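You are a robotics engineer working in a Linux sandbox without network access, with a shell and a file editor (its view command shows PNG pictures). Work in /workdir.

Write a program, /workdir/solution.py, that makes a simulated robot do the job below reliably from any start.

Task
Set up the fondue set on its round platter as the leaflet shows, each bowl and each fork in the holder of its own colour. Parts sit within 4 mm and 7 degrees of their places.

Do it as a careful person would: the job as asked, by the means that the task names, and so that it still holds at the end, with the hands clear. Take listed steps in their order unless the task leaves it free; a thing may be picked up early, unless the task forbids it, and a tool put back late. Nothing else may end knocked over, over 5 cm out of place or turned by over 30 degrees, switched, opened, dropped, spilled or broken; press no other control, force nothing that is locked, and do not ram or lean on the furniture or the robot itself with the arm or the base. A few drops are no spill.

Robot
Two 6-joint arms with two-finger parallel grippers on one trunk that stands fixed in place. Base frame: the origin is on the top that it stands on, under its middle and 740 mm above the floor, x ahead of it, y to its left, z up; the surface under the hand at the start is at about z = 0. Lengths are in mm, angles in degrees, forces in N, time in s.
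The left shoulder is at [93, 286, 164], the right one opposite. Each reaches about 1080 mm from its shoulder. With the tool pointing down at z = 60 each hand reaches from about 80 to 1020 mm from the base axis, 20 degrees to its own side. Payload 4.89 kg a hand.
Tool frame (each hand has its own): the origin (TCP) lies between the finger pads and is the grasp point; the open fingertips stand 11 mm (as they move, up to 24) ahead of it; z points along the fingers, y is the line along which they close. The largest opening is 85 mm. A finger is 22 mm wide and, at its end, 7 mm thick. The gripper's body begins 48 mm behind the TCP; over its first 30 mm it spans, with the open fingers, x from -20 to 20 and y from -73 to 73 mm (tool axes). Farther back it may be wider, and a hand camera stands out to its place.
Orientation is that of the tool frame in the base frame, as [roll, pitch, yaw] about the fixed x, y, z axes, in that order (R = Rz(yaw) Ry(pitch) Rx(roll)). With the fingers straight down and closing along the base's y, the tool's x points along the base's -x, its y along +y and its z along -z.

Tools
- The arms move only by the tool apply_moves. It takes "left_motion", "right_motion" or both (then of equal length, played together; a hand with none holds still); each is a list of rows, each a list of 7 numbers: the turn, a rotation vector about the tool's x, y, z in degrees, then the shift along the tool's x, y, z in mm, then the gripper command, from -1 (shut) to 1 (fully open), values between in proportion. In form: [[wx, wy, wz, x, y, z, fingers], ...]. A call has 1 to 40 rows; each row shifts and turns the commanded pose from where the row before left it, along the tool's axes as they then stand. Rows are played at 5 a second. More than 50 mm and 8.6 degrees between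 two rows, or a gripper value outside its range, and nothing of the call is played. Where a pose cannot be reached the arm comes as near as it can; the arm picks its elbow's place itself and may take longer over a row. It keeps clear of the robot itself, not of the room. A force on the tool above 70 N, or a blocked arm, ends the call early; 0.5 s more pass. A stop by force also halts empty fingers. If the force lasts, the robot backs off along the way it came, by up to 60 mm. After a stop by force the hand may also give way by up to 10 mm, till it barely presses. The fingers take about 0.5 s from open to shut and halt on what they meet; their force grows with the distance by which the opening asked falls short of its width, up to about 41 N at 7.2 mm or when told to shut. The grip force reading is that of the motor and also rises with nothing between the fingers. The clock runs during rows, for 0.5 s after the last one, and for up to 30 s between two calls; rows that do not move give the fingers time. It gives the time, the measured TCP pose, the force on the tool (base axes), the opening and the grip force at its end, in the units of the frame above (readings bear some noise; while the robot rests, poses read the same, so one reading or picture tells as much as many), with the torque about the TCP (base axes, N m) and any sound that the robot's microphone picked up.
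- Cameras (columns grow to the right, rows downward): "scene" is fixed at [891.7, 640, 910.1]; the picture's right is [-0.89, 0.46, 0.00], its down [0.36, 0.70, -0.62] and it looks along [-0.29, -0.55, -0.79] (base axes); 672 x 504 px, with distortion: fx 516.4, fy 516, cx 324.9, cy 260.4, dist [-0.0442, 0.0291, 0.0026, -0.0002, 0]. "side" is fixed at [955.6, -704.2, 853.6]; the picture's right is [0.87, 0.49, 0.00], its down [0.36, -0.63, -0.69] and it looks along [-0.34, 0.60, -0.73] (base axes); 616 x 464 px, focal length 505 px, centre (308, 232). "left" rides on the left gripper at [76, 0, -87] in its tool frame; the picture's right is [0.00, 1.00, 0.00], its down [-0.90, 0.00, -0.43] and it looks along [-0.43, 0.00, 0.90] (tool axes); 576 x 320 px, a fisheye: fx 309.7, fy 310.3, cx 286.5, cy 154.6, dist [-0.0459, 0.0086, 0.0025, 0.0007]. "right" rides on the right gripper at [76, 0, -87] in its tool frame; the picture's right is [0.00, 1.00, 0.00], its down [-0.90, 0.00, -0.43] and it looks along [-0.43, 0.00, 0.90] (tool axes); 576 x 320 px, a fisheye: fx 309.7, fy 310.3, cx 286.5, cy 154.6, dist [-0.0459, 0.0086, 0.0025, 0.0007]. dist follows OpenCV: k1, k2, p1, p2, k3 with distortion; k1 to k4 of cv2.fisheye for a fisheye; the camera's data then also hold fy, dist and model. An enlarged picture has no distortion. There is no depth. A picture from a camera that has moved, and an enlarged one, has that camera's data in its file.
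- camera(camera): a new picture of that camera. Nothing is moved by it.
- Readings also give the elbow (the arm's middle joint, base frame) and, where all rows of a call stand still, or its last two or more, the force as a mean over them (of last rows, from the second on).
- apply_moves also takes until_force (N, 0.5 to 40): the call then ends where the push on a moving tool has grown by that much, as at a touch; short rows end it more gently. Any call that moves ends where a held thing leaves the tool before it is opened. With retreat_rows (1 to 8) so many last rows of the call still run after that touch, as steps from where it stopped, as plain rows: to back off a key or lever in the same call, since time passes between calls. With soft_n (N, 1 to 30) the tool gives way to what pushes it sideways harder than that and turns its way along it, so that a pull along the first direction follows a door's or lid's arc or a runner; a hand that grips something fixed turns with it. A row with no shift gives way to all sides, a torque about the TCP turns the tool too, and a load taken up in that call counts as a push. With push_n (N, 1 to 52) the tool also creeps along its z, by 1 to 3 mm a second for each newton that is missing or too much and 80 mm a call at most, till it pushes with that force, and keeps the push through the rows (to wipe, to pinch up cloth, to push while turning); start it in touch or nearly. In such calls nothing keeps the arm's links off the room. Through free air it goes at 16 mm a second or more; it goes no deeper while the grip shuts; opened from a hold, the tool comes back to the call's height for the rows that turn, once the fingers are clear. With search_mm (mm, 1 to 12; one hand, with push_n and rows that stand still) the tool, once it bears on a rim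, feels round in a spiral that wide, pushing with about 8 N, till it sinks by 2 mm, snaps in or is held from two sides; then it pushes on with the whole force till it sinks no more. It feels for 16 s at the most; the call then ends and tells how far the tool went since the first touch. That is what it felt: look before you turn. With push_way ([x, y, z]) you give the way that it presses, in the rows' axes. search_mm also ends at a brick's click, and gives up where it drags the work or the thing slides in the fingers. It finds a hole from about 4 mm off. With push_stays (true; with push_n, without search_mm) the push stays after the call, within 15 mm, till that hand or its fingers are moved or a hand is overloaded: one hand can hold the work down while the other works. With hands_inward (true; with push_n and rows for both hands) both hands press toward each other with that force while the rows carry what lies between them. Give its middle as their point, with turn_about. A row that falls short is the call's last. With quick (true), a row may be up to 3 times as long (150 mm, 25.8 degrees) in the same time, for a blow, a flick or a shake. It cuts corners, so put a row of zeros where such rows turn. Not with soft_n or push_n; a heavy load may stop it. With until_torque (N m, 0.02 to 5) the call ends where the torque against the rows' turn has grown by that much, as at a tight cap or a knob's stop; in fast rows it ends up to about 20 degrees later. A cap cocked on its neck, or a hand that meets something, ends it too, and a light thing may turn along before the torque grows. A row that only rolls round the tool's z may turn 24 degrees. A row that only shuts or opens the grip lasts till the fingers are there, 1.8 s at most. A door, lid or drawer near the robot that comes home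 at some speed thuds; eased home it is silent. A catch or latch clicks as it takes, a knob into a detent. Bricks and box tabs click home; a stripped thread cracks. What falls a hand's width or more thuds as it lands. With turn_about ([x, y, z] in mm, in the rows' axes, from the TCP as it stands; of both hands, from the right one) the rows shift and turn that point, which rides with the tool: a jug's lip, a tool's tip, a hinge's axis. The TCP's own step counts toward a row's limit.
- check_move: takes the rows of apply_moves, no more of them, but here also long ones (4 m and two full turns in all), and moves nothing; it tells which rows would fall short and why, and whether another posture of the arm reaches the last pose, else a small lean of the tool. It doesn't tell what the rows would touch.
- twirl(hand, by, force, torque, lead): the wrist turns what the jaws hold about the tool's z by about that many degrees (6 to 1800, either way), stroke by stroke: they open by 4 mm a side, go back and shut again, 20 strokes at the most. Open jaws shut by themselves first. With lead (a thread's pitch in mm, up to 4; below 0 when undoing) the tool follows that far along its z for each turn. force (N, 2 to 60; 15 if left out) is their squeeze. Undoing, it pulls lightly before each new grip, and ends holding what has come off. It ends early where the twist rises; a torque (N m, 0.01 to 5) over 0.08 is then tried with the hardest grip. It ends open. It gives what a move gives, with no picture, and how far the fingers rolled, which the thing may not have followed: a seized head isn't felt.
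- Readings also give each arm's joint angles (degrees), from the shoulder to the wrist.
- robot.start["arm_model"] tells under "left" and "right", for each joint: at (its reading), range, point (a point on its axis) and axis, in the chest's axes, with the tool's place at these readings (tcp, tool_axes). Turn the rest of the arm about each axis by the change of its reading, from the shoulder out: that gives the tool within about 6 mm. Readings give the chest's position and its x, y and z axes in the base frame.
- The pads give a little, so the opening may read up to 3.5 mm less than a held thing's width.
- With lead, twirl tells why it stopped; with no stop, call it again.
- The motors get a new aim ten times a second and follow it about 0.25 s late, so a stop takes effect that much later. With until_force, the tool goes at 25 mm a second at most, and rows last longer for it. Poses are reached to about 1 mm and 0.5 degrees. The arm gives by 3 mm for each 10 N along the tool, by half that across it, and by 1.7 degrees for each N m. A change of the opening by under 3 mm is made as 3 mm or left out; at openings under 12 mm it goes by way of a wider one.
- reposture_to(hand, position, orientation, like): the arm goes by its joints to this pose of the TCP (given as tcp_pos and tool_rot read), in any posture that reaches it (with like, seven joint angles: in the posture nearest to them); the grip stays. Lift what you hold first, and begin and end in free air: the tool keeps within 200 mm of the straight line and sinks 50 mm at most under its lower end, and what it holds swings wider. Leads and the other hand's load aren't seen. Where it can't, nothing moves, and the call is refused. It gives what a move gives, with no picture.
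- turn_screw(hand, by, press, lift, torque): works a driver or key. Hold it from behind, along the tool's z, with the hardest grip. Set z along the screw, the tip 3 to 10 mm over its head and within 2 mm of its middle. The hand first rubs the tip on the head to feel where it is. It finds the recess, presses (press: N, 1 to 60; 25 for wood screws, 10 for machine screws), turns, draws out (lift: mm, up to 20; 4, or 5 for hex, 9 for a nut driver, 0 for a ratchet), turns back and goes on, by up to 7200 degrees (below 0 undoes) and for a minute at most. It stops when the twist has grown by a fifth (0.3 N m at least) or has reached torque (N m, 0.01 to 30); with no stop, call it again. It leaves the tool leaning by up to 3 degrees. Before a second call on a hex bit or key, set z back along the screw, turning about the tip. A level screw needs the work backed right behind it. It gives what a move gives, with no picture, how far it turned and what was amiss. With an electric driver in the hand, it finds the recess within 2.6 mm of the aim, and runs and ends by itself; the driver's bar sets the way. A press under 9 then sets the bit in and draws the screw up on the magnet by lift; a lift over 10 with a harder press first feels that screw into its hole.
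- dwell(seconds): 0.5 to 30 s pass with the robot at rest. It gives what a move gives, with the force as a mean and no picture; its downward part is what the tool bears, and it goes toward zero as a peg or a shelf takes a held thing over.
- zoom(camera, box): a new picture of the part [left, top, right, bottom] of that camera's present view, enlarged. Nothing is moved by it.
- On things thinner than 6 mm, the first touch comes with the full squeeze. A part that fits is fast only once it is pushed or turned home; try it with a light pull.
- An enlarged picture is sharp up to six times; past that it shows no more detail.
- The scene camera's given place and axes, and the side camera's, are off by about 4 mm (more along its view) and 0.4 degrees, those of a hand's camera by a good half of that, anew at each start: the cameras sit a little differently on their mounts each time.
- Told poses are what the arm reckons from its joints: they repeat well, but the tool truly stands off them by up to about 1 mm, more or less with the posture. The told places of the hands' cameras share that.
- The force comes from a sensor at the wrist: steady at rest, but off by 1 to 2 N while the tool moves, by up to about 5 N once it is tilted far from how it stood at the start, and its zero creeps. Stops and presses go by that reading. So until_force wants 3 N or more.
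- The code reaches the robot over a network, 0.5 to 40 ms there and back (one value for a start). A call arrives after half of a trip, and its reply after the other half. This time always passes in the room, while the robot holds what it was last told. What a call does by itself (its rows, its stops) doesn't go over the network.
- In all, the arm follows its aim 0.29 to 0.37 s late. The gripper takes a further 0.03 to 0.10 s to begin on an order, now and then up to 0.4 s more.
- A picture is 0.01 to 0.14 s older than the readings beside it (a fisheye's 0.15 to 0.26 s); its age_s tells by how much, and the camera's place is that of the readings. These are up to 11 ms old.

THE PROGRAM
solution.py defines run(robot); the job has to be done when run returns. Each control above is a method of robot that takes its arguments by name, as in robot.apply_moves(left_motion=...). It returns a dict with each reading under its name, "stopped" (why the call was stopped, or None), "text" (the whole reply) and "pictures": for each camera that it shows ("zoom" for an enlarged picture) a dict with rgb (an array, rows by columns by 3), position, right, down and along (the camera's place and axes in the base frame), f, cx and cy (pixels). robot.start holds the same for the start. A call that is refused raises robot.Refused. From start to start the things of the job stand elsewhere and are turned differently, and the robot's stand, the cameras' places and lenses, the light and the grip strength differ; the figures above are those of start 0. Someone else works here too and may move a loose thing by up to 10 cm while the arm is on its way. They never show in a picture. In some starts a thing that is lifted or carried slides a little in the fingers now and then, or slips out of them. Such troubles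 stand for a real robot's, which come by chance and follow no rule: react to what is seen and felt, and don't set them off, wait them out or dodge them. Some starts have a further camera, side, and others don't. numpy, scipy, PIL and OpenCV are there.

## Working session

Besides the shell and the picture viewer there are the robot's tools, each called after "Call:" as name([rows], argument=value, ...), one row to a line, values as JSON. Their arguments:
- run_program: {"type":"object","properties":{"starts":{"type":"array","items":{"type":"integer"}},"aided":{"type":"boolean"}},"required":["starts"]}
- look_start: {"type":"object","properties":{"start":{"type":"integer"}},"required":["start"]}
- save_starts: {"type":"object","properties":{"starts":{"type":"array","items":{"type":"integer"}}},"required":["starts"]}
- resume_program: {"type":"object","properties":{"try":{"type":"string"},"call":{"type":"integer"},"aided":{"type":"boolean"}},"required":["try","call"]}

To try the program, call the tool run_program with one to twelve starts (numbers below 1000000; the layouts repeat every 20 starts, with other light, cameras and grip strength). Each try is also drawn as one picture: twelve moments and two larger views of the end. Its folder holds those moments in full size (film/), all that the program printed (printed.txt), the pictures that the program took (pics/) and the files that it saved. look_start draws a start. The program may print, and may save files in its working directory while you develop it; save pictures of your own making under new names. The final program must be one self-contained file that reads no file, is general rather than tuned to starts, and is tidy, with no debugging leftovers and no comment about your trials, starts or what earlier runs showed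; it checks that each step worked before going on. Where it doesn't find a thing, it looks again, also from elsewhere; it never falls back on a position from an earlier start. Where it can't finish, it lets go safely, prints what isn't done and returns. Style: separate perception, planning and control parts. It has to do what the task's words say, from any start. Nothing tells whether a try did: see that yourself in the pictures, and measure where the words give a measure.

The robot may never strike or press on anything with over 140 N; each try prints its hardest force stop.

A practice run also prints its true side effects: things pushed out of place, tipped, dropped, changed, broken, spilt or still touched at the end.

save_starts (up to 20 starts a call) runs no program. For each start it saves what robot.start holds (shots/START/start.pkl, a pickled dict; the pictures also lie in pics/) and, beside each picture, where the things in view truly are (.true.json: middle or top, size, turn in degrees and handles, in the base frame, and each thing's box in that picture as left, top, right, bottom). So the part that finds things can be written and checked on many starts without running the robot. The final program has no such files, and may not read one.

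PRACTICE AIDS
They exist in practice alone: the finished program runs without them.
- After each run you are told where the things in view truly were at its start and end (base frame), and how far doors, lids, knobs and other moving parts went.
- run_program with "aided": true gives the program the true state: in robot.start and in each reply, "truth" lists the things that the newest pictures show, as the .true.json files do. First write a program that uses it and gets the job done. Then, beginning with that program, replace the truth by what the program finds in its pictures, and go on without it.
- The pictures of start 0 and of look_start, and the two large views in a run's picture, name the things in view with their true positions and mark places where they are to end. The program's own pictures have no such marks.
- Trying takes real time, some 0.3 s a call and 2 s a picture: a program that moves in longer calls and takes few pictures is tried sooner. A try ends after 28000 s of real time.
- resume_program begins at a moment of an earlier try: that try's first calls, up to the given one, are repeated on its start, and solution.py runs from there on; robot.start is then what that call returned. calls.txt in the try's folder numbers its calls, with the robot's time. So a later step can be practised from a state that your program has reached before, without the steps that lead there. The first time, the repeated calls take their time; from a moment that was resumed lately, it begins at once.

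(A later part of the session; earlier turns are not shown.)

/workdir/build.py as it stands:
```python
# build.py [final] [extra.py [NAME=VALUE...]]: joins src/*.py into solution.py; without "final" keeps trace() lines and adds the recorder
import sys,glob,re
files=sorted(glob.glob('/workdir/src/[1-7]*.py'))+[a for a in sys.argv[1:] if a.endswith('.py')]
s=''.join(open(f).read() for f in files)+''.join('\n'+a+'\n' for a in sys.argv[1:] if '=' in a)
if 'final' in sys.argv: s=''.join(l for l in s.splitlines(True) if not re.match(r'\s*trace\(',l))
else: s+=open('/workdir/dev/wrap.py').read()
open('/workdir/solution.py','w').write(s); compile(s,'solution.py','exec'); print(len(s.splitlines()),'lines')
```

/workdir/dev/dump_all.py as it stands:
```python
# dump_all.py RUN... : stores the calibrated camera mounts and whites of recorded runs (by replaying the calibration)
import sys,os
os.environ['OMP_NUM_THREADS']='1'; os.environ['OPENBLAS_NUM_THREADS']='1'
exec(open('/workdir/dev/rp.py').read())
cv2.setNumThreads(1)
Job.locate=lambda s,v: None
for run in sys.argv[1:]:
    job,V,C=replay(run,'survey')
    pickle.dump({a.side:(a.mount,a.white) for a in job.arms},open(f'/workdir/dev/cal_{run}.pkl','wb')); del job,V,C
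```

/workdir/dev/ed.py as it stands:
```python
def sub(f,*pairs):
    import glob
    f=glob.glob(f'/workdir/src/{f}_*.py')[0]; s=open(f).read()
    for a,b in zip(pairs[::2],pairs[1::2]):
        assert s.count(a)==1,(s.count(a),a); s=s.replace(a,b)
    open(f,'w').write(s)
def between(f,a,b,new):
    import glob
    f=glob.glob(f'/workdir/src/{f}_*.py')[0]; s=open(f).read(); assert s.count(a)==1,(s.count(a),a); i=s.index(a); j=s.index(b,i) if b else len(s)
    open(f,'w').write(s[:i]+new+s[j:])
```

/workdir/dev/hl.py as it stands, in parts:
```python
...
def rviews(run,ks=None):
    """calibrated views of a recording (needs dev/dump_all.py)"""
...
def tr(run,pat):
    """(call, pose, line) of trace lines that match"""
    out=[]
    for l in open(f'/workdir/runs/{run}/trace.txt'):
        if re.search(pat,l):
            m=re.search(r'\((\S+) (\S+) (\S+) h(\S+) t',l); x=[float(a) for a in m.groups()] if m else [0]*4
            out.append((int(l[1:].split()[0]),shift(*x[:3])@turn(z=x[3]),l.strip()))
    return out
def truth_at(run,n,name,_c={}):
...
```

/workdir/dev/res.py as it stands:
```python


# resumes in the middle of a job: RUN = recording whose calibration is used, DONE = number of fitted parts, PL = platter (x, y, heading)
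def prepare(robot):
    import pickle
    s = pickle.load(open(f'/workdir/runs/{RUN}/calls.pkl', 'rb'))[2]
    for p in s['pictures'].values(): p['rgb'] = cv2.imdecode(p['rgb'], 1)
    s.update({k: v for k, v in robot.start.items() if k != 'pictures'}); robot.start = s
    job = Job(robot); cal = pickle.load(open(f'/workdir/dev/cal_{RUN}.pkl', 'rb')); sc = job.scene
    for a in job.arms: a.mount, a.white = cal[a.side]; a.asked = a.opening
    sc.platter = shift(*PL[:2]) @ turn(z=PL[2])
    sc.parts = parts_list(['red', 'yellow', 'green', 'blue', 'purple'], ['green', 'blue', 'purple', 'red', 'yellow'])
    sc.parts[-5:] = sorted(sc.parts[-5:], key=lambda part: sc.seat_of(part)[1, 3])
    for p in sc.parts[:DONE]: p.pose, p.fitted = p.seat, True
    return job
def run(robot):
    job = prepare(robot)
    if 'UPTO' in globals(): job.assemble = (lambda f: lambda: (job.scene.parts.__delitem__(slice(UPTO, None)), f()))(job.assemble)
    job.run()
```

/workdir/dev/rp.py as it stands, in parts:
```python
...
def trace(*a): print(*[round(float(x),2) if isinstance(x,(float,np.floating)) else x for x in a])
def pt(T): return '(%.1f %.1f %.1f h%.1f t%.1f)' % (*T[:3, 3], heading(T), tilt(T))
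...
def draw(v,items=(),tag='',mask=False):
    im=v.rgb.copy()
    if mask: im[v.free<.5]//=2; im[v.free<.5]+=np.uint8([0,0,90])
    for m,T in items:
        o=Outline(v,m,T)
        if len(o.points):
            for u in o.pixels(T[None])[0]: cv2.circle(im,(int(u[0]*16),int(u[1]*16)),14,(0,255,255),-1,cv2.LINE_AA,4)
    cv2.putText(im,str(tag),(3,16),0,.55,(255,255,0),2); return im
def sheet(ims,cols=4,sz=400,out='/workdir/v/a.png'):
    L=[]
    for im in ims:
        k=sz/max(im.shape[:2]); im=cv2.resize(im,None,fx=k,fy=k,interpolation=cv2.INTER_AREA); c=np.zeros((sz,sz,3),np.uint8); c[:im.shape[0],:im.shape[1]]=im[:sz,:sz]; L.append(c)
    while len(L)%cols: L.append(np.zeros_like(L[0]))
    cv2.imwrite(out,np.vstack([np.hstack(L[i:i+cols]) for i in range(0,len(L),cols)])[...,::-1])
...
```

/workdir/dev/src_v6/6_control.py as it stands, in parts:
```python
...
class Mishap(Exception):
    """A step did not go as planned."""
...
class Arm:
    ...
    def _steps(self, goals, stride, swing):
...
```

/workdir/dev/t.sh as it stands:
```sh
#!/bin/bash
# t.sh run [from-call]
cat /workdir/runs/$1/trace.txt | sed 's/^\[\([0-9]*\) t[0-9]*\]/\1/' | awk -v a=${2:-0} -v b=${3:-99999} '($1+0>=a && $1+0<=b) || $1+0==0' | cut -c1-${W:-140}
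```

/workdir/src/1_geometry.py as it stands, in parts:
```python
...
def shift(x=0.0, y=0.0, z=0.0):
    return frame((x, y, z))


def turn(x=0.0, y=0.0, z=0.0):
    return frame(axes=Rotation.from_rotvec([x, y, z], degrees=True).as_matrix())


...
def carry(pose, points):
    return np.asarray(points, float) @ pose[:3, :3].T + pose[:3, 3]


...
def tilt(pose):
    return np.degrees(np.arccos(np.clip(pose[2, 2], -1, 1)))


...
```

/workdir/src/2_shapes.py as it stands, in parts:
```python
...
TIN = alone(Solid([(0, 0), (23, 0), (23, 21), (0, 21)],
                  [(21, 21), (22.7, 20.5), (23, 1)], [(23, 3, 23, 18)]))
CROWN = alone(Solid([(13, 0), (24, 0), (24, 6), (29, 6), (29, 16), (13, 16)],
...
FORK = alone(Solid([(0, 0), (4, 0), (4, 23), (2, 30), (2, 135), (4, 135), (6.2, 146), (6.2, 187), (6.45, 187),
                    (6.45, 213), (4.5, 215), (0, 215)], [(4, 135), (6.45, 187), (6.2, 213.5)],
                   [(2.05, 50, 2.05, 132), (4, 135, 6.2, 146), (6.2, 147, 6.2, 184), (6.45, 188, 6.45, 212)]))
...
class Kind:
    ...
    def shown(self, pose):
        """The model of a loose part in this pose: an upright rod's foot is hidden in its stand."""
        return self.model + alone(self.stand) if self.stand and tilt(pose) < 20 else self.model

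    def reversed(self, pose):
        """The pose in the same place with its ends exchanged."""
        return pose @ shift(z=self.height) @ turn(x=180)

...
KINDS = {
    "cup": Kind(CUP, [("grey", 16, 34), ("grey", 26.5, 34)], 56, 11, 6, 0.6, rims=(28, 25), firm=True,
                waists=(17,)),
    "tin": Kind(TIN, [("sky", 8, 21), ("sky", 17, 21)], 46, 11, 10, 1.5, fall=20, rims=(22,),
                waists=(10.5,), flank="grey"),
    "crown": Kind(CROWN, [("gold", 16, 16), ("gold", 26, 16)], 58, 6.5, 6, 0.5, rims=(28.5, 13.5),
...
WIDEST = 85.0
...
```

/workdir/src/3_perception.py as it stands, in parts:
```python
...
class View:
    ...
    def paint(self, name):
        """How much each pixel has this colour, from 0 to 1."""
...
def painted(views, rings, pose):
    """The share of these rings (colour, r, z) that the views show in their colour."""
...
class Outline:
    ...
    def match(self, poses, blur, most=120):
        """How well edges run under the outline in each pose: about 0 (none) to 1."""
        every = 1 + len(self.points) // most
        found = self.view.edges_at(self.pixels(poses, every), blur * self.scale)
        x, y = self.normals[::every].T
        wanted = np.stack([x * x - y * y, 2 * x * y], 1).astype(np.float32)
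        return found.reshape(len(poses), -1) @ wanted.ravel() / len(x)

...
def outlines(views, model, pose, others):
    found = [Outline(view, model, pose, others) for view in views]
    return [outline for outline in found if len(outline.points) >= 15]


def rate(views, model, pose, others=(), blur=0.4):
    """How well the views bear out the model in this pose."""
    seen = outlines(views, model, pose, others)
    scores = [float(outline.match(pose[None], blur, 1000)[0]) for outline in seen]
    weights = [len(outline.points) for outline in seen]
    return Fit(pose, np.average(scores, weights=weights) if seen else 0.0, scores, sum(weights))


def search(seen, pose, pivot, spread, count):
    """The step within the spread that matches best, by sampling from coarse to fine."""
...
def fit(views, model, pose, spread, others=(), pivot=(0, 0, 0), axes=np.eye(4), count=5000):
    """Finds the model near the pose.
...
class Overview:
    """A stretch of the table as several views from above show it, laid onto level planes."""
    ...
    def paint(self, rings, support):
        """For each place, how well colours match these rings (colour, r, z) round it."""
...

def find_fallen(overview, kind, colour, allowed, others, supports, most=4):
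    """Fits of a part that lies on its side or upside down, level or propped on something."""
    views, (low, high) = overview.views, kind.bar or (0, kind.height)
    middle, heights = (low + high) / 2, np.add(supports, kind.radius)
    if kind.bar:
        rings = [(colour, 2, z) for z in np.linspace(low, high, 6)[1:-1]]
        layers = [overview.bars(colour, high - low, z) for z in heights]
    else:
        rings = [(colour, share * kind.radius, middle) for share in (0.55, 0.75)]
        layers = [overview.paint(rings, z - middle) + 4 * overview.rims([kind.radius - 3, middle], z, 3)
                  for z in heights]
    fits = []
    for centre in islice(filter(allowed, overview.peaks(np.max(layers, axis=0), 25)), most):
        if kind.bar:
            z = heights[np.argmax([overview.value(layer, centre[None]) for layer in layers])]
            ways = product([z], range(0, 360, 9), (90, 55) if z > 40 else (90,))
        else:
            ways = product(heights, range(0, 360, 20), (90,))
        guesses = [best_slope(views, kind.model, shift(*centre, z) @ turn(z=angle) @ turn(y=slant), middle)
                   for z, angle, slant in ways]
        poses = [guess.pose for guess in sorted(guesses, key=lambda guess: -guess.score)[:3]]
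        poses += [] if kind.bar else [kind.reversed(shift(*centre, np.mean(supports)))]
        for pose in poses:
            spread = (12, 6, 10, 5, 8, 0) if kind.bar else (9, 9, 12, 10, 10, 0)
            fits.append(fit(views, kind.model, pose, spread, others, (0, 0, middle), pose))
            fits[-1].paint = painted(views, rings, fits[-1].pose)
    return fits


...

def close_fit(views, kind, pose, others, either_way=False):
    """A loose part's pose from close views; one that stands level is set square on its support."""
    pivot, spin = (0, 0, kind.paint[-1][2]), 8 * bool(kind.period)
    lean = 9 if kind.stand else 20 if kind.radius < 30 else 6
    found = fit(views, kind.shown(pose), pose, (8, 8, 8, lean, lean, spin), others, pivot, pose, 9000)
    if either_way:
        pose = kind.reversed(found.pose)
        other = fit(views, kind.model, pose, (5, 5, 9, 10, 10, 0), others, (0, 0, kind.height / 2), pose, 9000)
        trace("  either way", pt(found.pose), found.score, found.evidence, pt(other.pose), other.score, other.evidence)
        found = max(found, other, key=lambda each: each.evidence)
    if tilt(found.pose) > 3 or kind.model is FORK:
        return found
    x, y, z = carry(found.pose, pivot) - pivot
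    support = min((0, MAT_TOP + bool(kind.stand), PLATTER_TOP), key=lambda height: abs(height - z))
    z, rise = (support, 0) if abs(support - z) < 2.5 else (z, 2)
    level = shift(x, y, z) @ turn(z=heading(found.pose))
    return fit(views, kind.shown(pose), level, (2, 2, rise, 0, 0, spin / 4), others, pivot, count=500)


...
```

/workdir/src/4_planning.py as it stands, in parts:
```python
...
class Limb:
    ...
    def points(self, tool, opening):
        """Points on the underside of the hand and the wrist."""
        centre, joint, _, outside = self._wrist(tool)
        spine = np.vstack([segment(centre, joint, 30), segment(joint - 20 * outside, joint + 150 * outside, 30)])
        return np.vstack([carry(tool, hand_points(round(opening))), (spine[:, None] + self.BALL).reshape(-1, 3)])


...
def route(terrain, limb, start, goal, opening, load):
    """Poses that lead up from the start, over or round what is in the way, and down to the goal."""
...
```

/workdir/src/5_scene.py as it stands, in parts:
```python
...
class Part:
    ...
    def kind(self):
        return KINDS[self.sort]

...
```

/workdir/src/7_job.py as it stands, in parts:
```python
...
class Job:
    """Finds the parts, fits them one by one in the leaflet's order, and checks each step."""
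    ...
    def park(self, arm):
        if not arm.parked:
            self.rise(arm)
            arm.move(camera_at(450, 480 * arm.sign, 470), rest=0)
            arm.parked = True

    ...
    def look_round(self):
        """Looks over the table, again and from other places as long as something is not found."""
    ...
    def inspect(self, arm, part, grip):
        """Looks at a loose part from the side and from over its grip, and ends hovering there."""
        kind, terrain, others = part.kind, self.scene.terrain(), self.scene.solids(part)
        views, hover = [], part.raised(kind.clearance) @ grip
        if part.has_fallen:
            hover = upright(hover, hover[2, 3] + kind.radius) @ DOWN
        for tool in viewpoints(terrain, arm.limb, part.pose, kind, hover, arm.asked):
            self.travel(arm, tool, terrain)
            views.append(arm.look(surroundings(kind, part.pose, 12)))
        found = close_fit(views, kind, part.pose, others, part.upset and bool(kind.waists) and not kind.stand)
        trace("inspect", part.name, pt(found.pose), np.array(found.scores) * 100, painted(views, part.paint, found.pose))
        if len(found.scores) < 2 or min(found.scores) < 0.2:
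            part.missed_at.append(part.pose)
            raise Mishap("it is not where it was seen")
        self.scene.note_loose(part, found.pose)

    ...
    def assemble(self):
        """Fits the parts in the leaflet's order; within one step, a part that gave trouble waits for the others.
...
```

```bash
cd /workdir && W=150 dev/t.sh 035_start14 375 | grep -v "spot \(leg\|triv\|pan\|guard\|.* fork\|red\|green\|blue\|purple\|crown\)\|there?\|platter\|holder\|held\|free\|confirm\|at grip\|lifted\|stock\|either\|gap" | head -70; cp dev/cal_025_start14.pkl dev/cal_035_start14.pkl
cat > /tmp/a.py <<'E'
exec(open('/workdir/dev/hl.py').read())
ks=[120,122,136,138,204,206,274,276,311,313,315,317]
V=rviews('035_start14',set(ks)); sheet([draw(V[k],(),k) for k in ks],4,330)
for n in (118,202,253,309): print(n,[(t['name'][-5:],np.round(t.get('middle',t.get('top')))) for nm in('cup','tin') for t in truth_at('035_start14',n,nm)])
E
python3 /tmp/a.py
```

```text
407   spot yellow bowl 0 (442.6 275.0 11.5 h2.3 t27.0) 0.33 0.51
407   spot yellow bowl 4 (437.0 261.9 52.9 h-179.6 t167.1) 0.55 0.93
407   spot tin 4 (617.3 -357.5 33.7 h-69.9 t114.2) 0.2 1.0
407   spot tin 4 (618.3 -358.0 31.2 h-79.9 t114.8) 0.21 1.0
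407   spot tin 4 (621.8 -358.9 34.7 h-179.8 t173.0) 0.35 1.0
407 grip tin (623.5 -350.6 40.3 h-105.2 t26.0) 106.82
411 inspect tin (619.9 -358.4 31.6 h179.9 t178.4) [62.2 53.5] 0.0
411 grip tin (622.3 -349.7 36.3 h-105.1 t31.5) 98.9
417 lay down (490.4 -200.0 37.7 h180.0 t98.0) (493.9 -200.0 47.2 h-0.0 t51.8) 0.05
419     laid True [ 0.6  0.2 -0.7]
451   spot yellow bowl 0 (444.5 272.4 14.1 h1.9 t20.6) 0.31 0.47
451   spot yellow bowl 4 (437.0 261.9 53.0 h-179.6 t166.8) 0.51 0.91
451   spot tin 4 (493.9 -200.1 34.7 h179.6 t90.2) 0.33 0.99
451 grip tin (481.0 -200.0 48.3 h-0.4 t10.2) 25.04
455 inspect tin (494.3 -200.2 34.6 h179.8 t90.9) [64.8 58.5] 0.28
455 grip tin (481.1 -200.2 48.0 h-0.2 t10.9) 20.14
461 lay down (602.6 -375.5 23.5 h-120.0 t30.0) (605.3 -370.8 42.1 h60.0 t50.1) 2.27
463     laid True [ 0.3 -0.  -1.3]
495   spot yellow bowl 2 (435.6 248.2 53.0 h80.0 t141.5) 0.2 0.58
495   spot yellow bowl 4 (436.9 261.8 53.1 h-179.5 t166.8) 0.56 0.94
495   spot tin 0 (596.4 -381.8 12.5 h-0.0 t0.0) 0.42 0.76
495 grip tin (596.4 -381.8 45.3 h15.0 t0.0) 2.49
499 inspect tin (597.2 -381.7 12.0 h0.0 t0.0) [73.4 66.7] 0.99
499 grip tin (597.2 -381.7 44.8 h15.0 t0.0) -2.51
504 seat (572.2 7.9 78.8 h42.7 t0.1) 2.48
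514   verify (1.5 -0.6 -0.2 h-0.0 t0.0) 0.79 0.98
514 grip crown (531.5 -278.8 38.1 h45.0 t10.0) 14.86
518 inspect crown (530.1 -280.6 12.0 h0.0 t0.0) [70.6 72.8] 0.61
518 grip crown (531.9 -278.8 38.3 h45.0 t10.0) 9.94
523 seat (575.2 9.3 76.9 h42.9 t9.8) 2.2
533   verify (-0.1 -0.5 0.1 h0.0 t0.0) 0.68 0.98
535 grip yellow bowl (439.6 271.2 38.0 h-105.1 t16.8) 98.01
539 inspect yellow bowl (437.5 260.8 51.2 h-179.4 t165.1) [68.3 75.1] 0.46
539 grip yellow bowl (441.4 276.7 37.8 h-104.6 t35.2) 97.83
543 inspect yellow bowl (437.1 261.3 51.8 h-179.5 t166.1) [75.1 79.6] 0.37
543 grip yellow bowl (441.3 276.9 38.2 h-104.9 t36.1) 93.21
549 lay down (419.3 182.6 36.0 h40.0 t80.0) (430.7 192.3 51.3 h-140.0 t49.9) 0.82
551     laid True [-0.3 -0.5  0.6]
581   spot yellow bowl 0 (433.7 189.4 10.7 h-0.0 t0.0) 0.25 0.53
581   spot yellow bowl 2 (419.3 176.8 33.5 h40.0 t80.4) 0.42 0.5
581   spot yellow bowl 4 (419.4 176.5 33.0 h40.2 t80.4) 0.42 0.84
581   spot yellow bowl 4 (419.4 176.5 33.4 h40.3 t80.5) 0.42 0.85AttributeError: 'NoneType' object has no attribute 'rint'

The above exception was the direct cause of the following exception:

Traceback (most recent call last):
  File "/tmp/a.py", line 4, in <module>
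    for n in (118,202,253,309): print(n,[(t['name'][-5:],np.round(t.get('middle',t.get('top')))) for nm in('cup','tin') for t in truth_at('035_start14',n,nm)])
                                                         ~~~~~~~~^^^^^^^^^^^^^^^^^^^^^^^^^^^^^^
TypeError: loop of ufunc does not support argument 0 of type NoneType which has no callable rint method
```

View /workdir/v/a.png

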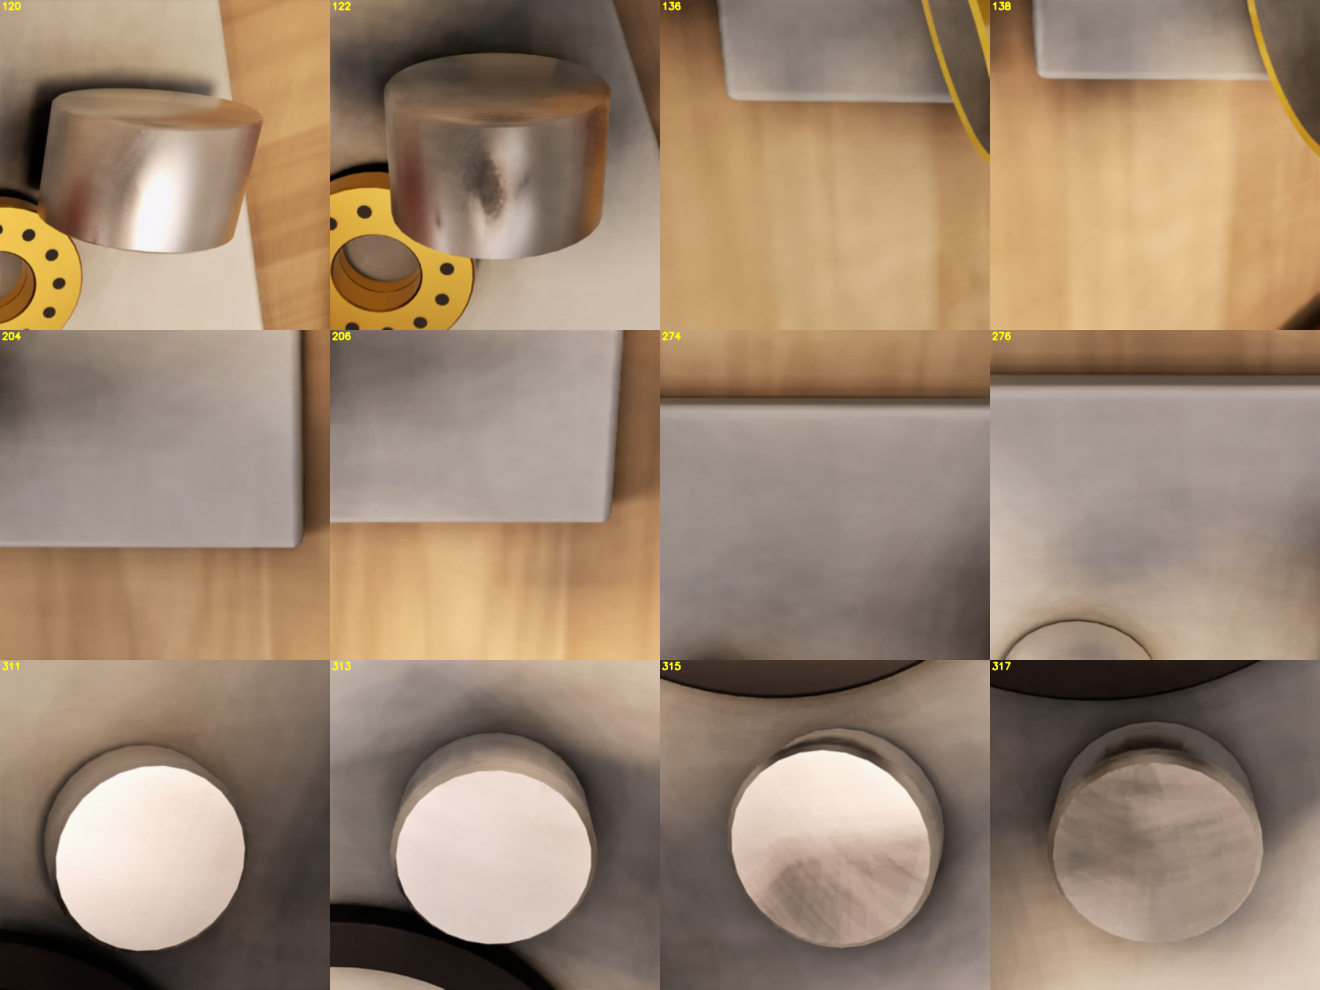

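```bash
cd /workdir && cat > /tmp/e.py <<'E'
exec(open('/workdir/dev/ed.py').read())
sub(2,'''[(21, 21), (22.7, 20.5), (23, 1)], [(23, 3, 23, 18)]))''','''[(21, 21), (22.7, 20.5), (23, 1)], [(23, 3, 23, 18)], soles=[(22, 0)]))''')
between(3,'def close_fit(','    if tilt(found.pose) > 3 or kind.model is FORK','''def either_way(views, kind, paint, found, others):
    """The better of a fit and the one with its ends exchanged; a top that faces the camera has to show its colour."""
    def weight(each):
        facing = [view for view in views if carry(inv(each.pose), view.eye)[2] > kind.height + 20]
        return each.evidence - 100 * bool(facing) * max(0.0, 0.4 - painted(facing, paint, each.pose))

    pose = kind.reversed(found.pose)
    other = fit(views, kind.model, pose, (5, 5, 9, 10, 10, 0), others, (0, 0, kind.height / 2), pose, 9000)
    trace("  either way", pt(found.pose), found.score, weight(found), pt(other.pose), other.score, weight(other))
    return max(found, other, key=weight)


def close_fit(views, kind, paint, pose, others, upset):
    """A loose part's pose from close views; one that stands level is set square on its support."""
    pivot, spin = (0, 0, kind.paint[-1][2]), 8 * bool(kind.period)
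    lean = 9 if kind.stand else 20 if kind.radius < 30 else 6
    found = fit(views, kind.shown(pose), pose, (8, 8, 8, lean, lean, spin), others, pivot, pose, 9000)
    if upset and kind.waists and not kind.stand:
        found = either_way(views, kind, paint, found, others)
''')
sub(7,'''close_fit(views, kind, part.pose, others, part.upset and bool(kind.waists) and not kind.stand)''','''close_fit(views, kind, part.paint, part.pose, others, part.upset)''')
sub(3,'''def find_fallen(''','''def weaker_end(views, model, pose, middle, others):
    """The score of the end of a part that matches less; a mere edge of a mat can pass for only one of them."""
    ends = [[0.0], [0.0]]
    for outline, upper in product(outlines(views, model, pose, others), (False, True)):
        end, kept = copy(outline), (outline.points[:, 2] > middle) == upper
        end.points, end.normals = outline.points[kept], outline.normals[kept]
        ends[upper] += list(end.match(pose[None], 0.4, 1000)) * kept.sum() if kept.any() else []
    return min(map(np.mean, ends))


def find_fallen(''',
'''            fits.append(fit(views, kind.model, pose, spread, others, (0, 0, middle), pose))
            fits[-1].paint = painted(views, rings, fits[-1].pose)
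''','''            found = fit(views, kind.model, pose, spread, others, (0, 0, middle), pose)
            if not kind.bar and tilt(found.pose) < 130:
                found.score = min(found.score, 1.5 * weaker_end(views, kind.model, found.pose, middle, others))
            fits.append(replace(found, paint=painted(views, rings, found.pose)))
''')
E
python3 /tmp/e.py
cat > /tmp/a.py <<'E'
exec(open('/workdir/dev/hl.py').read())
run='035_start14'
for n,name in((122,'cup'),(313,'tin'),(317,'tin'),(321,'tin'),(325,'tin'),(455,'tin'),(499,'tin'),(543,'bowl'),(163,'bowl')):
    V=rviews(run,{n-2,n}); l=[l for k,T,l in tr(run,'inspect') if k==n][0]; x=[float(a) for a in re.search(r'\((\S+) (\S+) (\S+) h(\S+) t(\S+)\)',l).groups()]
    T=shift(*x[:3])@turn(z=x[3])@turn(y=x[4]); kind=KINDS[name]; paint=[(c or 'yellow',r,z) for c,r,z in kind.paint]
    if x[4]>150: T=shift(*x[:3])@turn(y=180)
    print(n,name,end=''); close_fit([V[n-2],V[n]],kind,paint,T,(),True)
for a,b in((91,118),(224,253),(420,451)):
  ov=Overview(list(rviews(run,set(range(a,b+1))).values()))
  for name in('tin','cup')[:1+(a<100)]:
    F=find_fallen(ov,KINDS[name],'grey',lambda p:p[1]<-150 and norm(p-(475,-365))>90 or norm(p-(410,160))<30,(),(0,12,25),most=6); print(a,name)
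    for i in range(0,len(F),4):
        f=max(F[i:i+4],key=lambda f:f.score); print('  ',pt(f.pose@shift(z=KINDS[name].height/2)),'%.2f %.2f'%(f.score,f.paint),'%.2f'%rate(ov.views,KINDS[name].model,f.pose).score)
E
python3 /tmp/a.py
```

```text
122 cup  either way (471.5 -217.2 39.8 h159.8 t88.7) 0.41 36.0 (439.5 -205.3 39.8 h-20.7 t89.1) 0.49 28.74
313 tin  either way (621.0 -360.0 32.6 h-0.1 t174.9) 0.51 49.34 (620.3 -358.6 13.8 h180.0 t1.8) 0.46 0.48
317 tin  either way (619.9 -358.8 13.0 h0.0 t1.7) 0.46 -0.46 (620.1 -358.6 31.7 h-180.0 t178.3) 0.51 50.02
321 tin  either way (620.8 -357.7 31.2 h0.0 t177.4) 0.53 52.63 (620.7 -357.7 9.9 h-180.0 t3.5) 0.45 -1.56
325 tin  either way (619.8 -358.8 12.9 h0.0 t1.9) 0.45 -2.48 (620.0 -358.5 31.7 h-180.0 t178.3) 0.5 48.65
455 tin  either way (494.3 -200.2 34.6 h179.8 t90.9) 0.62 47.91 (473.4 -199.9 34.0 h-1.3 t88.1) 0.57 49.05
499 tin  either way (597.2 -381.7 12.0 h0.0 t0.0) 0.7 76.51 (597.9 -380.8 31.5 h-180.0 t176.7) 0.68 72.36
543 bowl  either way (437.1 261.3 51.8 h0.5 t166.0) 0.75 61.8 (439.7 269.8 12.2 h-179.1 t19.0) 0.29 -9.26
163 bowl  either way (474.1 209.4 34.4 h-163.6 t77.5) 0.61 36.65 (438.5 203.6 42.4 h17.2 t106.2) 0.46 33.5
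91 tin
   (461.1 -203.2 27.0 h-180.0 t175.7) 0.15 0.85 0.15
   (598.5 -374.0 35.2 h61.6 t89.5) 0.29 0.86 0.29
   (418.3 159.0 22.2 h180.0 t177.1) 0.15 0.99 0.15
   (540.3 -275.2 34.3 h-159.6 t105.7) 0.11 1.00 0.11
   (432.2 -257.3 27.2 h-180.0 t176.7) 0.09 0.98 0.09
   (599.4 -244.4 25.8 h-180.0 t178.7) 0.12 1.00 0.12
91 cup
   (601.2 -376.4 24.4 h58.0 t104.6) 0.17 0.91 0.17
   (455.4 -211.4 41.2 h-20.4 t91.5) 0.35 0.97 0.37
   (414.6 153.1 20.2 h0.9 t81.8) 0.23 0.99 0.23
   (602.4 -252.3 28.9 h180.0 t177.9) 0.13 1.00 0.13
   (539.8 -281.9 32.6 h-180.0 t179.7) 0.06 0.96 0.06
   (648.0 -229.3 31.7 h39.8 t108.7) 0.10 0.99 0.12
224 tin
   (607.5 -389.5 21.1 h-180.0 t175.2) 0.26 0.99 0.26
   (606.3 -424.0 36.9 h-98.7 t83.6) 0.17 0.99 0.17
   (618.8 -359.8 21.6 h179.9 t175.1) 0.32 1.00 0.32
   (664.2 -470.5 22.1 h180.0 t175.9) 0.15 0.98 0.15
   (563.5 -438.2 36.4 h-95.9 t90.5) 0.15 0.98 0.17
   (672.4 -281.8 24.6 h-42.4 t106.4) 0.12 0.94 0.12
420 tin
   (483.6 -200.0 34.7 h179.7 t90.6) 0.32 0.99 0.32
   (417.0 158.9 22.0 h-180.0 t177.5) 0.15 0.99 0.15
   (600.1 -243.2 24.6 h-180.0 t179.0) 0.13 1.00 0.13
   (632.8 -211.4 38.9 h79.7 t86.6) 0.18 0.81 0.19
   (338.9 -236.2 16.1 h-180.0 t177.1) 0.13 0.91 0.13
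   (675.8 -223.4 33.4 h22.2 t108.7) 0.13 0.82 0.13
```

```bash
cd /workdir && cat > /tmp/e.py <<'E'
exec(open('/workdir/dev/ed.py').read())
sub(3,'''        return each.evidence - 100 * bool(facing) * max(0.0, 0.4 - painted(facing, paint, each.pose))
''','''        share = painted(facing, paint, each.pose) if facing else 0.4
        return each.evidence + 100 * min(share - 0.4, 0.3 * bool(kind.flank)) + 8 * (each is found)
''')
E
python3 /tmp/e.py; python3 - <<'E'
s=open('/workdir/dev/res.py').read()
i=s.index("    if 'UPTO' in")
s=s[:i]+'''    for p in job.scene.parts: p.upset = p.name in globals().get('UPSET', ())
    install = job.install
    def stop(part):
        if job.scene.parts.index(part) >= globals().get('UPTO', 99): raise SystemExit
        install(part)
    job.install = stop
    with suppress(SystemExit): job.run()
'''
open('/workdir/dev/res.py','w').write(s)
E
sed -n 100,104p runs/033_start209/calls.txt | cut -c1-100
python3 build.py dev/res.py "RUN='033_start209'" DONE=2 UPTO=3 "PL=(543.5,7.7,-0.2)" "UPSET=('crown',)"
```

```text
100 195.4 s apply_moves
101 196.9 s apply_moves
102 199.1 s apply_moves
103 200.4 s apply_moves
104 201.9 s apply_moves
2039 lines
```

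Call:
resume_program(try="033_start209", call=105, aided=true)

```text
start 209: the program ran to its end; ended at 420 s after 98 calls; force stops 0; side effects: none; picture: runs/036_start209/film.png
truly, at the start (base frame, mm): fondue platter middle [544.0, 8.0, 41.0], turned 90.0 degrees; burner cup middle [423.0, -208.0, 29.0], turned 90.0 degrees; fuel gel tin middle [515.0, -189.0, 23.0], turned -179.0 degrees; burner crown middle [656.0, -466.0, 15.0], turned 39.0 degrees; trivet leg middle [680.0, 292.0, 59.0], turned 90.0 degrees; trivet leg middle [680.0, 338.0, 59.0], turned 90.0 degrees; trivet leg middle [680.0, 384.0, 59.0], turned 90.0 degrees; trivet ring middle [633.0, -255.0, 17.0], turned 90.0 degrees; fondue pan middle [475.0, -365.0, 48.0], turned 135.0 degrees; splash guard middle [465.0, 355.0, 25.0], turned 90.0 degrees; sauce bowl middle [507.0, 214.0, 30.0], turned 90.0 degrees; fondue fork middle [629.0, 442.0, 119.0], turned 90.0 degrees; sauce bowl middle [614.0, 387.0, 30.0], turned 16.0 degrees; fondue fork middle [553.0, 442.0, 119.0], turned 90.0 degrees; sauce bowl middle [680.0, 214.0, 30.0], turned 90.0 degrees; fondue fork middle [705.0, 442.0, 119.0], turned 90.0 degrees
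truly, at the end (base frame, mm): fondue platter middle [544.0, 8.0, 41.0], turned 90.0 degrees; burner cup middle [544.0, 9.0, 39.0], turned 96.0 degrees; fuel gel tin middle [544.0, 8.0, 37.0], turned -174.0 degrees; burner crown middle [544.0, 9.0, 58.0], turned -27.0 degrees; trivet leg middle [680.0, 292.0, 59.0], turned 90.0 degrees; trivet leg middle [680.0, 338.0, 59.0], turned 90.0 degrees; trivet leg middle [680.0, 384.0, 59.0], turned 90.0 degrees; trivet ring middle [633.0, -255.0, 17.0], turned 90.0 degrees; fondue pan middle [475.0, -365.0, 48.0], turned 135.0 degrees; splash guard middle [465.0, 355.0, 25.0], turned 90.0 degrees; sauce bowl middle [507.0, 214.0, 30.0], turned 90.0 degrees; fondue fork middle [629.0, 442.0, 119.0], turned 90.0 degrees; sauce bowl middle [614.0, 387.0, 30.0], turned 16.0 degrees; fondue fork middle [553.0, 442.0, 119.0], turned 90.0 degrees; sauce bowl middle [680.0, 214.0, 30.0], turned 90.0 degrees; fondue fork middle [705.0, 442.0, 119.0], turned 90.0 degrees
calls 98 sim 419.9 cpu 92
```

```bash
cd /workdir && W=150 dev/t.sh 036_start209 | grep -v "spot \(leg\|triv\|pan\|guard\|.* fork\|.* bowl\)\|there?\|platter\|holder\|stock" | head -40
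cat > dev/j7.py <<'E'


def run(robot):
    """lets parts fall on their way now and then"""
    job = Job(robot) if 'RUN' not in globals() else prepare(robot)
    rng = np.random.default_rng(int(robot.start['pictures']['left']['rgb'].sum()) % 100000 + SEED)
    travel, install, dropped = job.travel, job.install, set()
    def fall(arm, goal, terrain, part=None):
        if part is None or part.upset or part in dropped or rng.random() > CHANCE.get(part.sort, 0):
            return travel(arm, goal, terrain, part)
        dropped.add(part)
        steps = arm._steps(route(terrain, arm.limb, arm.pose, goal, arm.opening, carry(arm.held, part.kind.hull)), 30, 8)
        k = int(rng.integers(3, len(steps) - 2)); shut = 2 * arm.asked / WIDEST - 1; arm.asked = min(WIDEST, part.kind.width + 10)
        rows = [[*map(float, s), shut if i < k else 2 * arm.asked / WIDEST - 1] for i, s in enumerate(steps[:k + 3])]
        if not part.kind.stand and not part.kind.wall:
            lean = rng.choice([-1, 1]) * rng.uniform(0, 8)
            for row in rows[k - 3:k]:
                row[1] += lean; row[:3] = [float(a * min(1, 8.4 / (norm(row[:3]) + 1e-6))) for a in row[:3]]
        for i in range(0, len(rows), 40): arm.reading = arm.robot.apply_moves(**{arm.side + '_motion': rows[i:i + 40]})
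        trace('DROP', part.name, k, len(steps), pt(arm.pose @ arm.held))
        raise Mishap('dropped')
    job.travel = fall
    job.look_round()
    while True:
        job.assemble()
        missing = [p for p in job.scene.parts if not p.fitted]
        if not missing: break
        part = max((p for p in missing if p.sort == missing[0].sort), key=lambda p: (p.upset, len(p.missed_at)))
        print('GIVEN UP', part.name); trace('GIVEN UP', part.name)
        if part.sort not in ('tin', 'crown', 'bowl', 'guard', 'fork'): break
        job.scene.parts.remove(part)
    for arm in job.arms:
        with suppress(Mishap): job.park(arm)
E
python3 build.py dev/j7.py SEED=1 "CHANCE=dict(cup=.35,tin=.4,crown=.4,leg=.2,trivet=.3,bowl=.3,pan=.35,guard=.5,fork=.35)"; cp -r src dev/src_v7
```

```text
30   spot crown 0 (644.5 -514.9 -3.9 h-0.0 t0.0) 0.45 0.99
30 grip crown (643.3 -512.7 22.4 h-60.0 t10.0) 6.55
34   either way (644.5 -514.0 -5.1 h-0.0 t0.5) 0.55 58.94 (644.6 -514.3 16.4 h180.0 t179.7) 0.58 84.5
34 inspect crown (644.6 -514.3 16.4 h180.0 t179.7) [58.1 58.2] 0.88
34 grip crown (644.5 -513.8 24.3 h-75.0 t29.8) 119.5
38   either way (644.8 -514.3 16.5 h180.0 t179.2) 0.54 81.02 (644.8 -513.9 -4.9 h0.0 t1.6) 0.51 43.64
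38 inspect crown (644.8 -514.3 16.5 h180.0 t179.2) [57.  50.9] 0.94
38 grip crown (644.7 -514.0 24.3 h-75.0 t29.2) 114.26
41 at grip False [0.2 0.3 0.5]
42   confirm (0.3 0.4 0.5 h0.0 t0.1) 0.57 0.61
44 lifted 55.6
44 lay down (510.9 -220.0 42.7 h180.0 t98.0) (518.0 -220.0 44.2 h-0.0 t51.9) 0.04
46     laid True [ 0.8 -0.2  1.4]
78   spot crown 0 (543.2 -219.7 13.9 h-0.0 t3.5) 0.63 0.65
78 grip crown (541.7 -219.2 39.9 h-15.0 t3.5) 4.51
82   either way (543.0 -219.0 13.2 h-0.0 t3.1) 0.74 89.61 (541.8 -218.9 28.8 h180.0 t177.1) 0.36 27.48
82 inspect crown (543.0 -219.0 13.2 h-0.0 t3.1) [75.  72.1] 0.99
82 grip crown (541.7 -218.7 39.2 h-15.0 t3.1) -0.5
84 at grip False [ 0.  -0.1 -0.1]
85   confirm (-0.1 -0.1 0.2 h0.0 t0.0) 0.67 0.96
87 lifted 57.2
87 seat (543.5 8.0 76.1 h44.8 t0.1) 2.24
90   held [ 0.1  0.2 -0.1] [-0.  0.  0.] 0.52 [ 0.2  0.2 -0.3] [0.  0.1 0. ] 0.52
92     gap True [ 0.1 -0.3  3.8]
93     probed [ 0.2  1.7 -1.2]
98   free (1.4 0.8 -0.1 h-0.0 t0.6) 0.72
98   verify (1.6 0.8 -0.2 h-0.0 t0.0) 0.72 0.98
2042 lines
```

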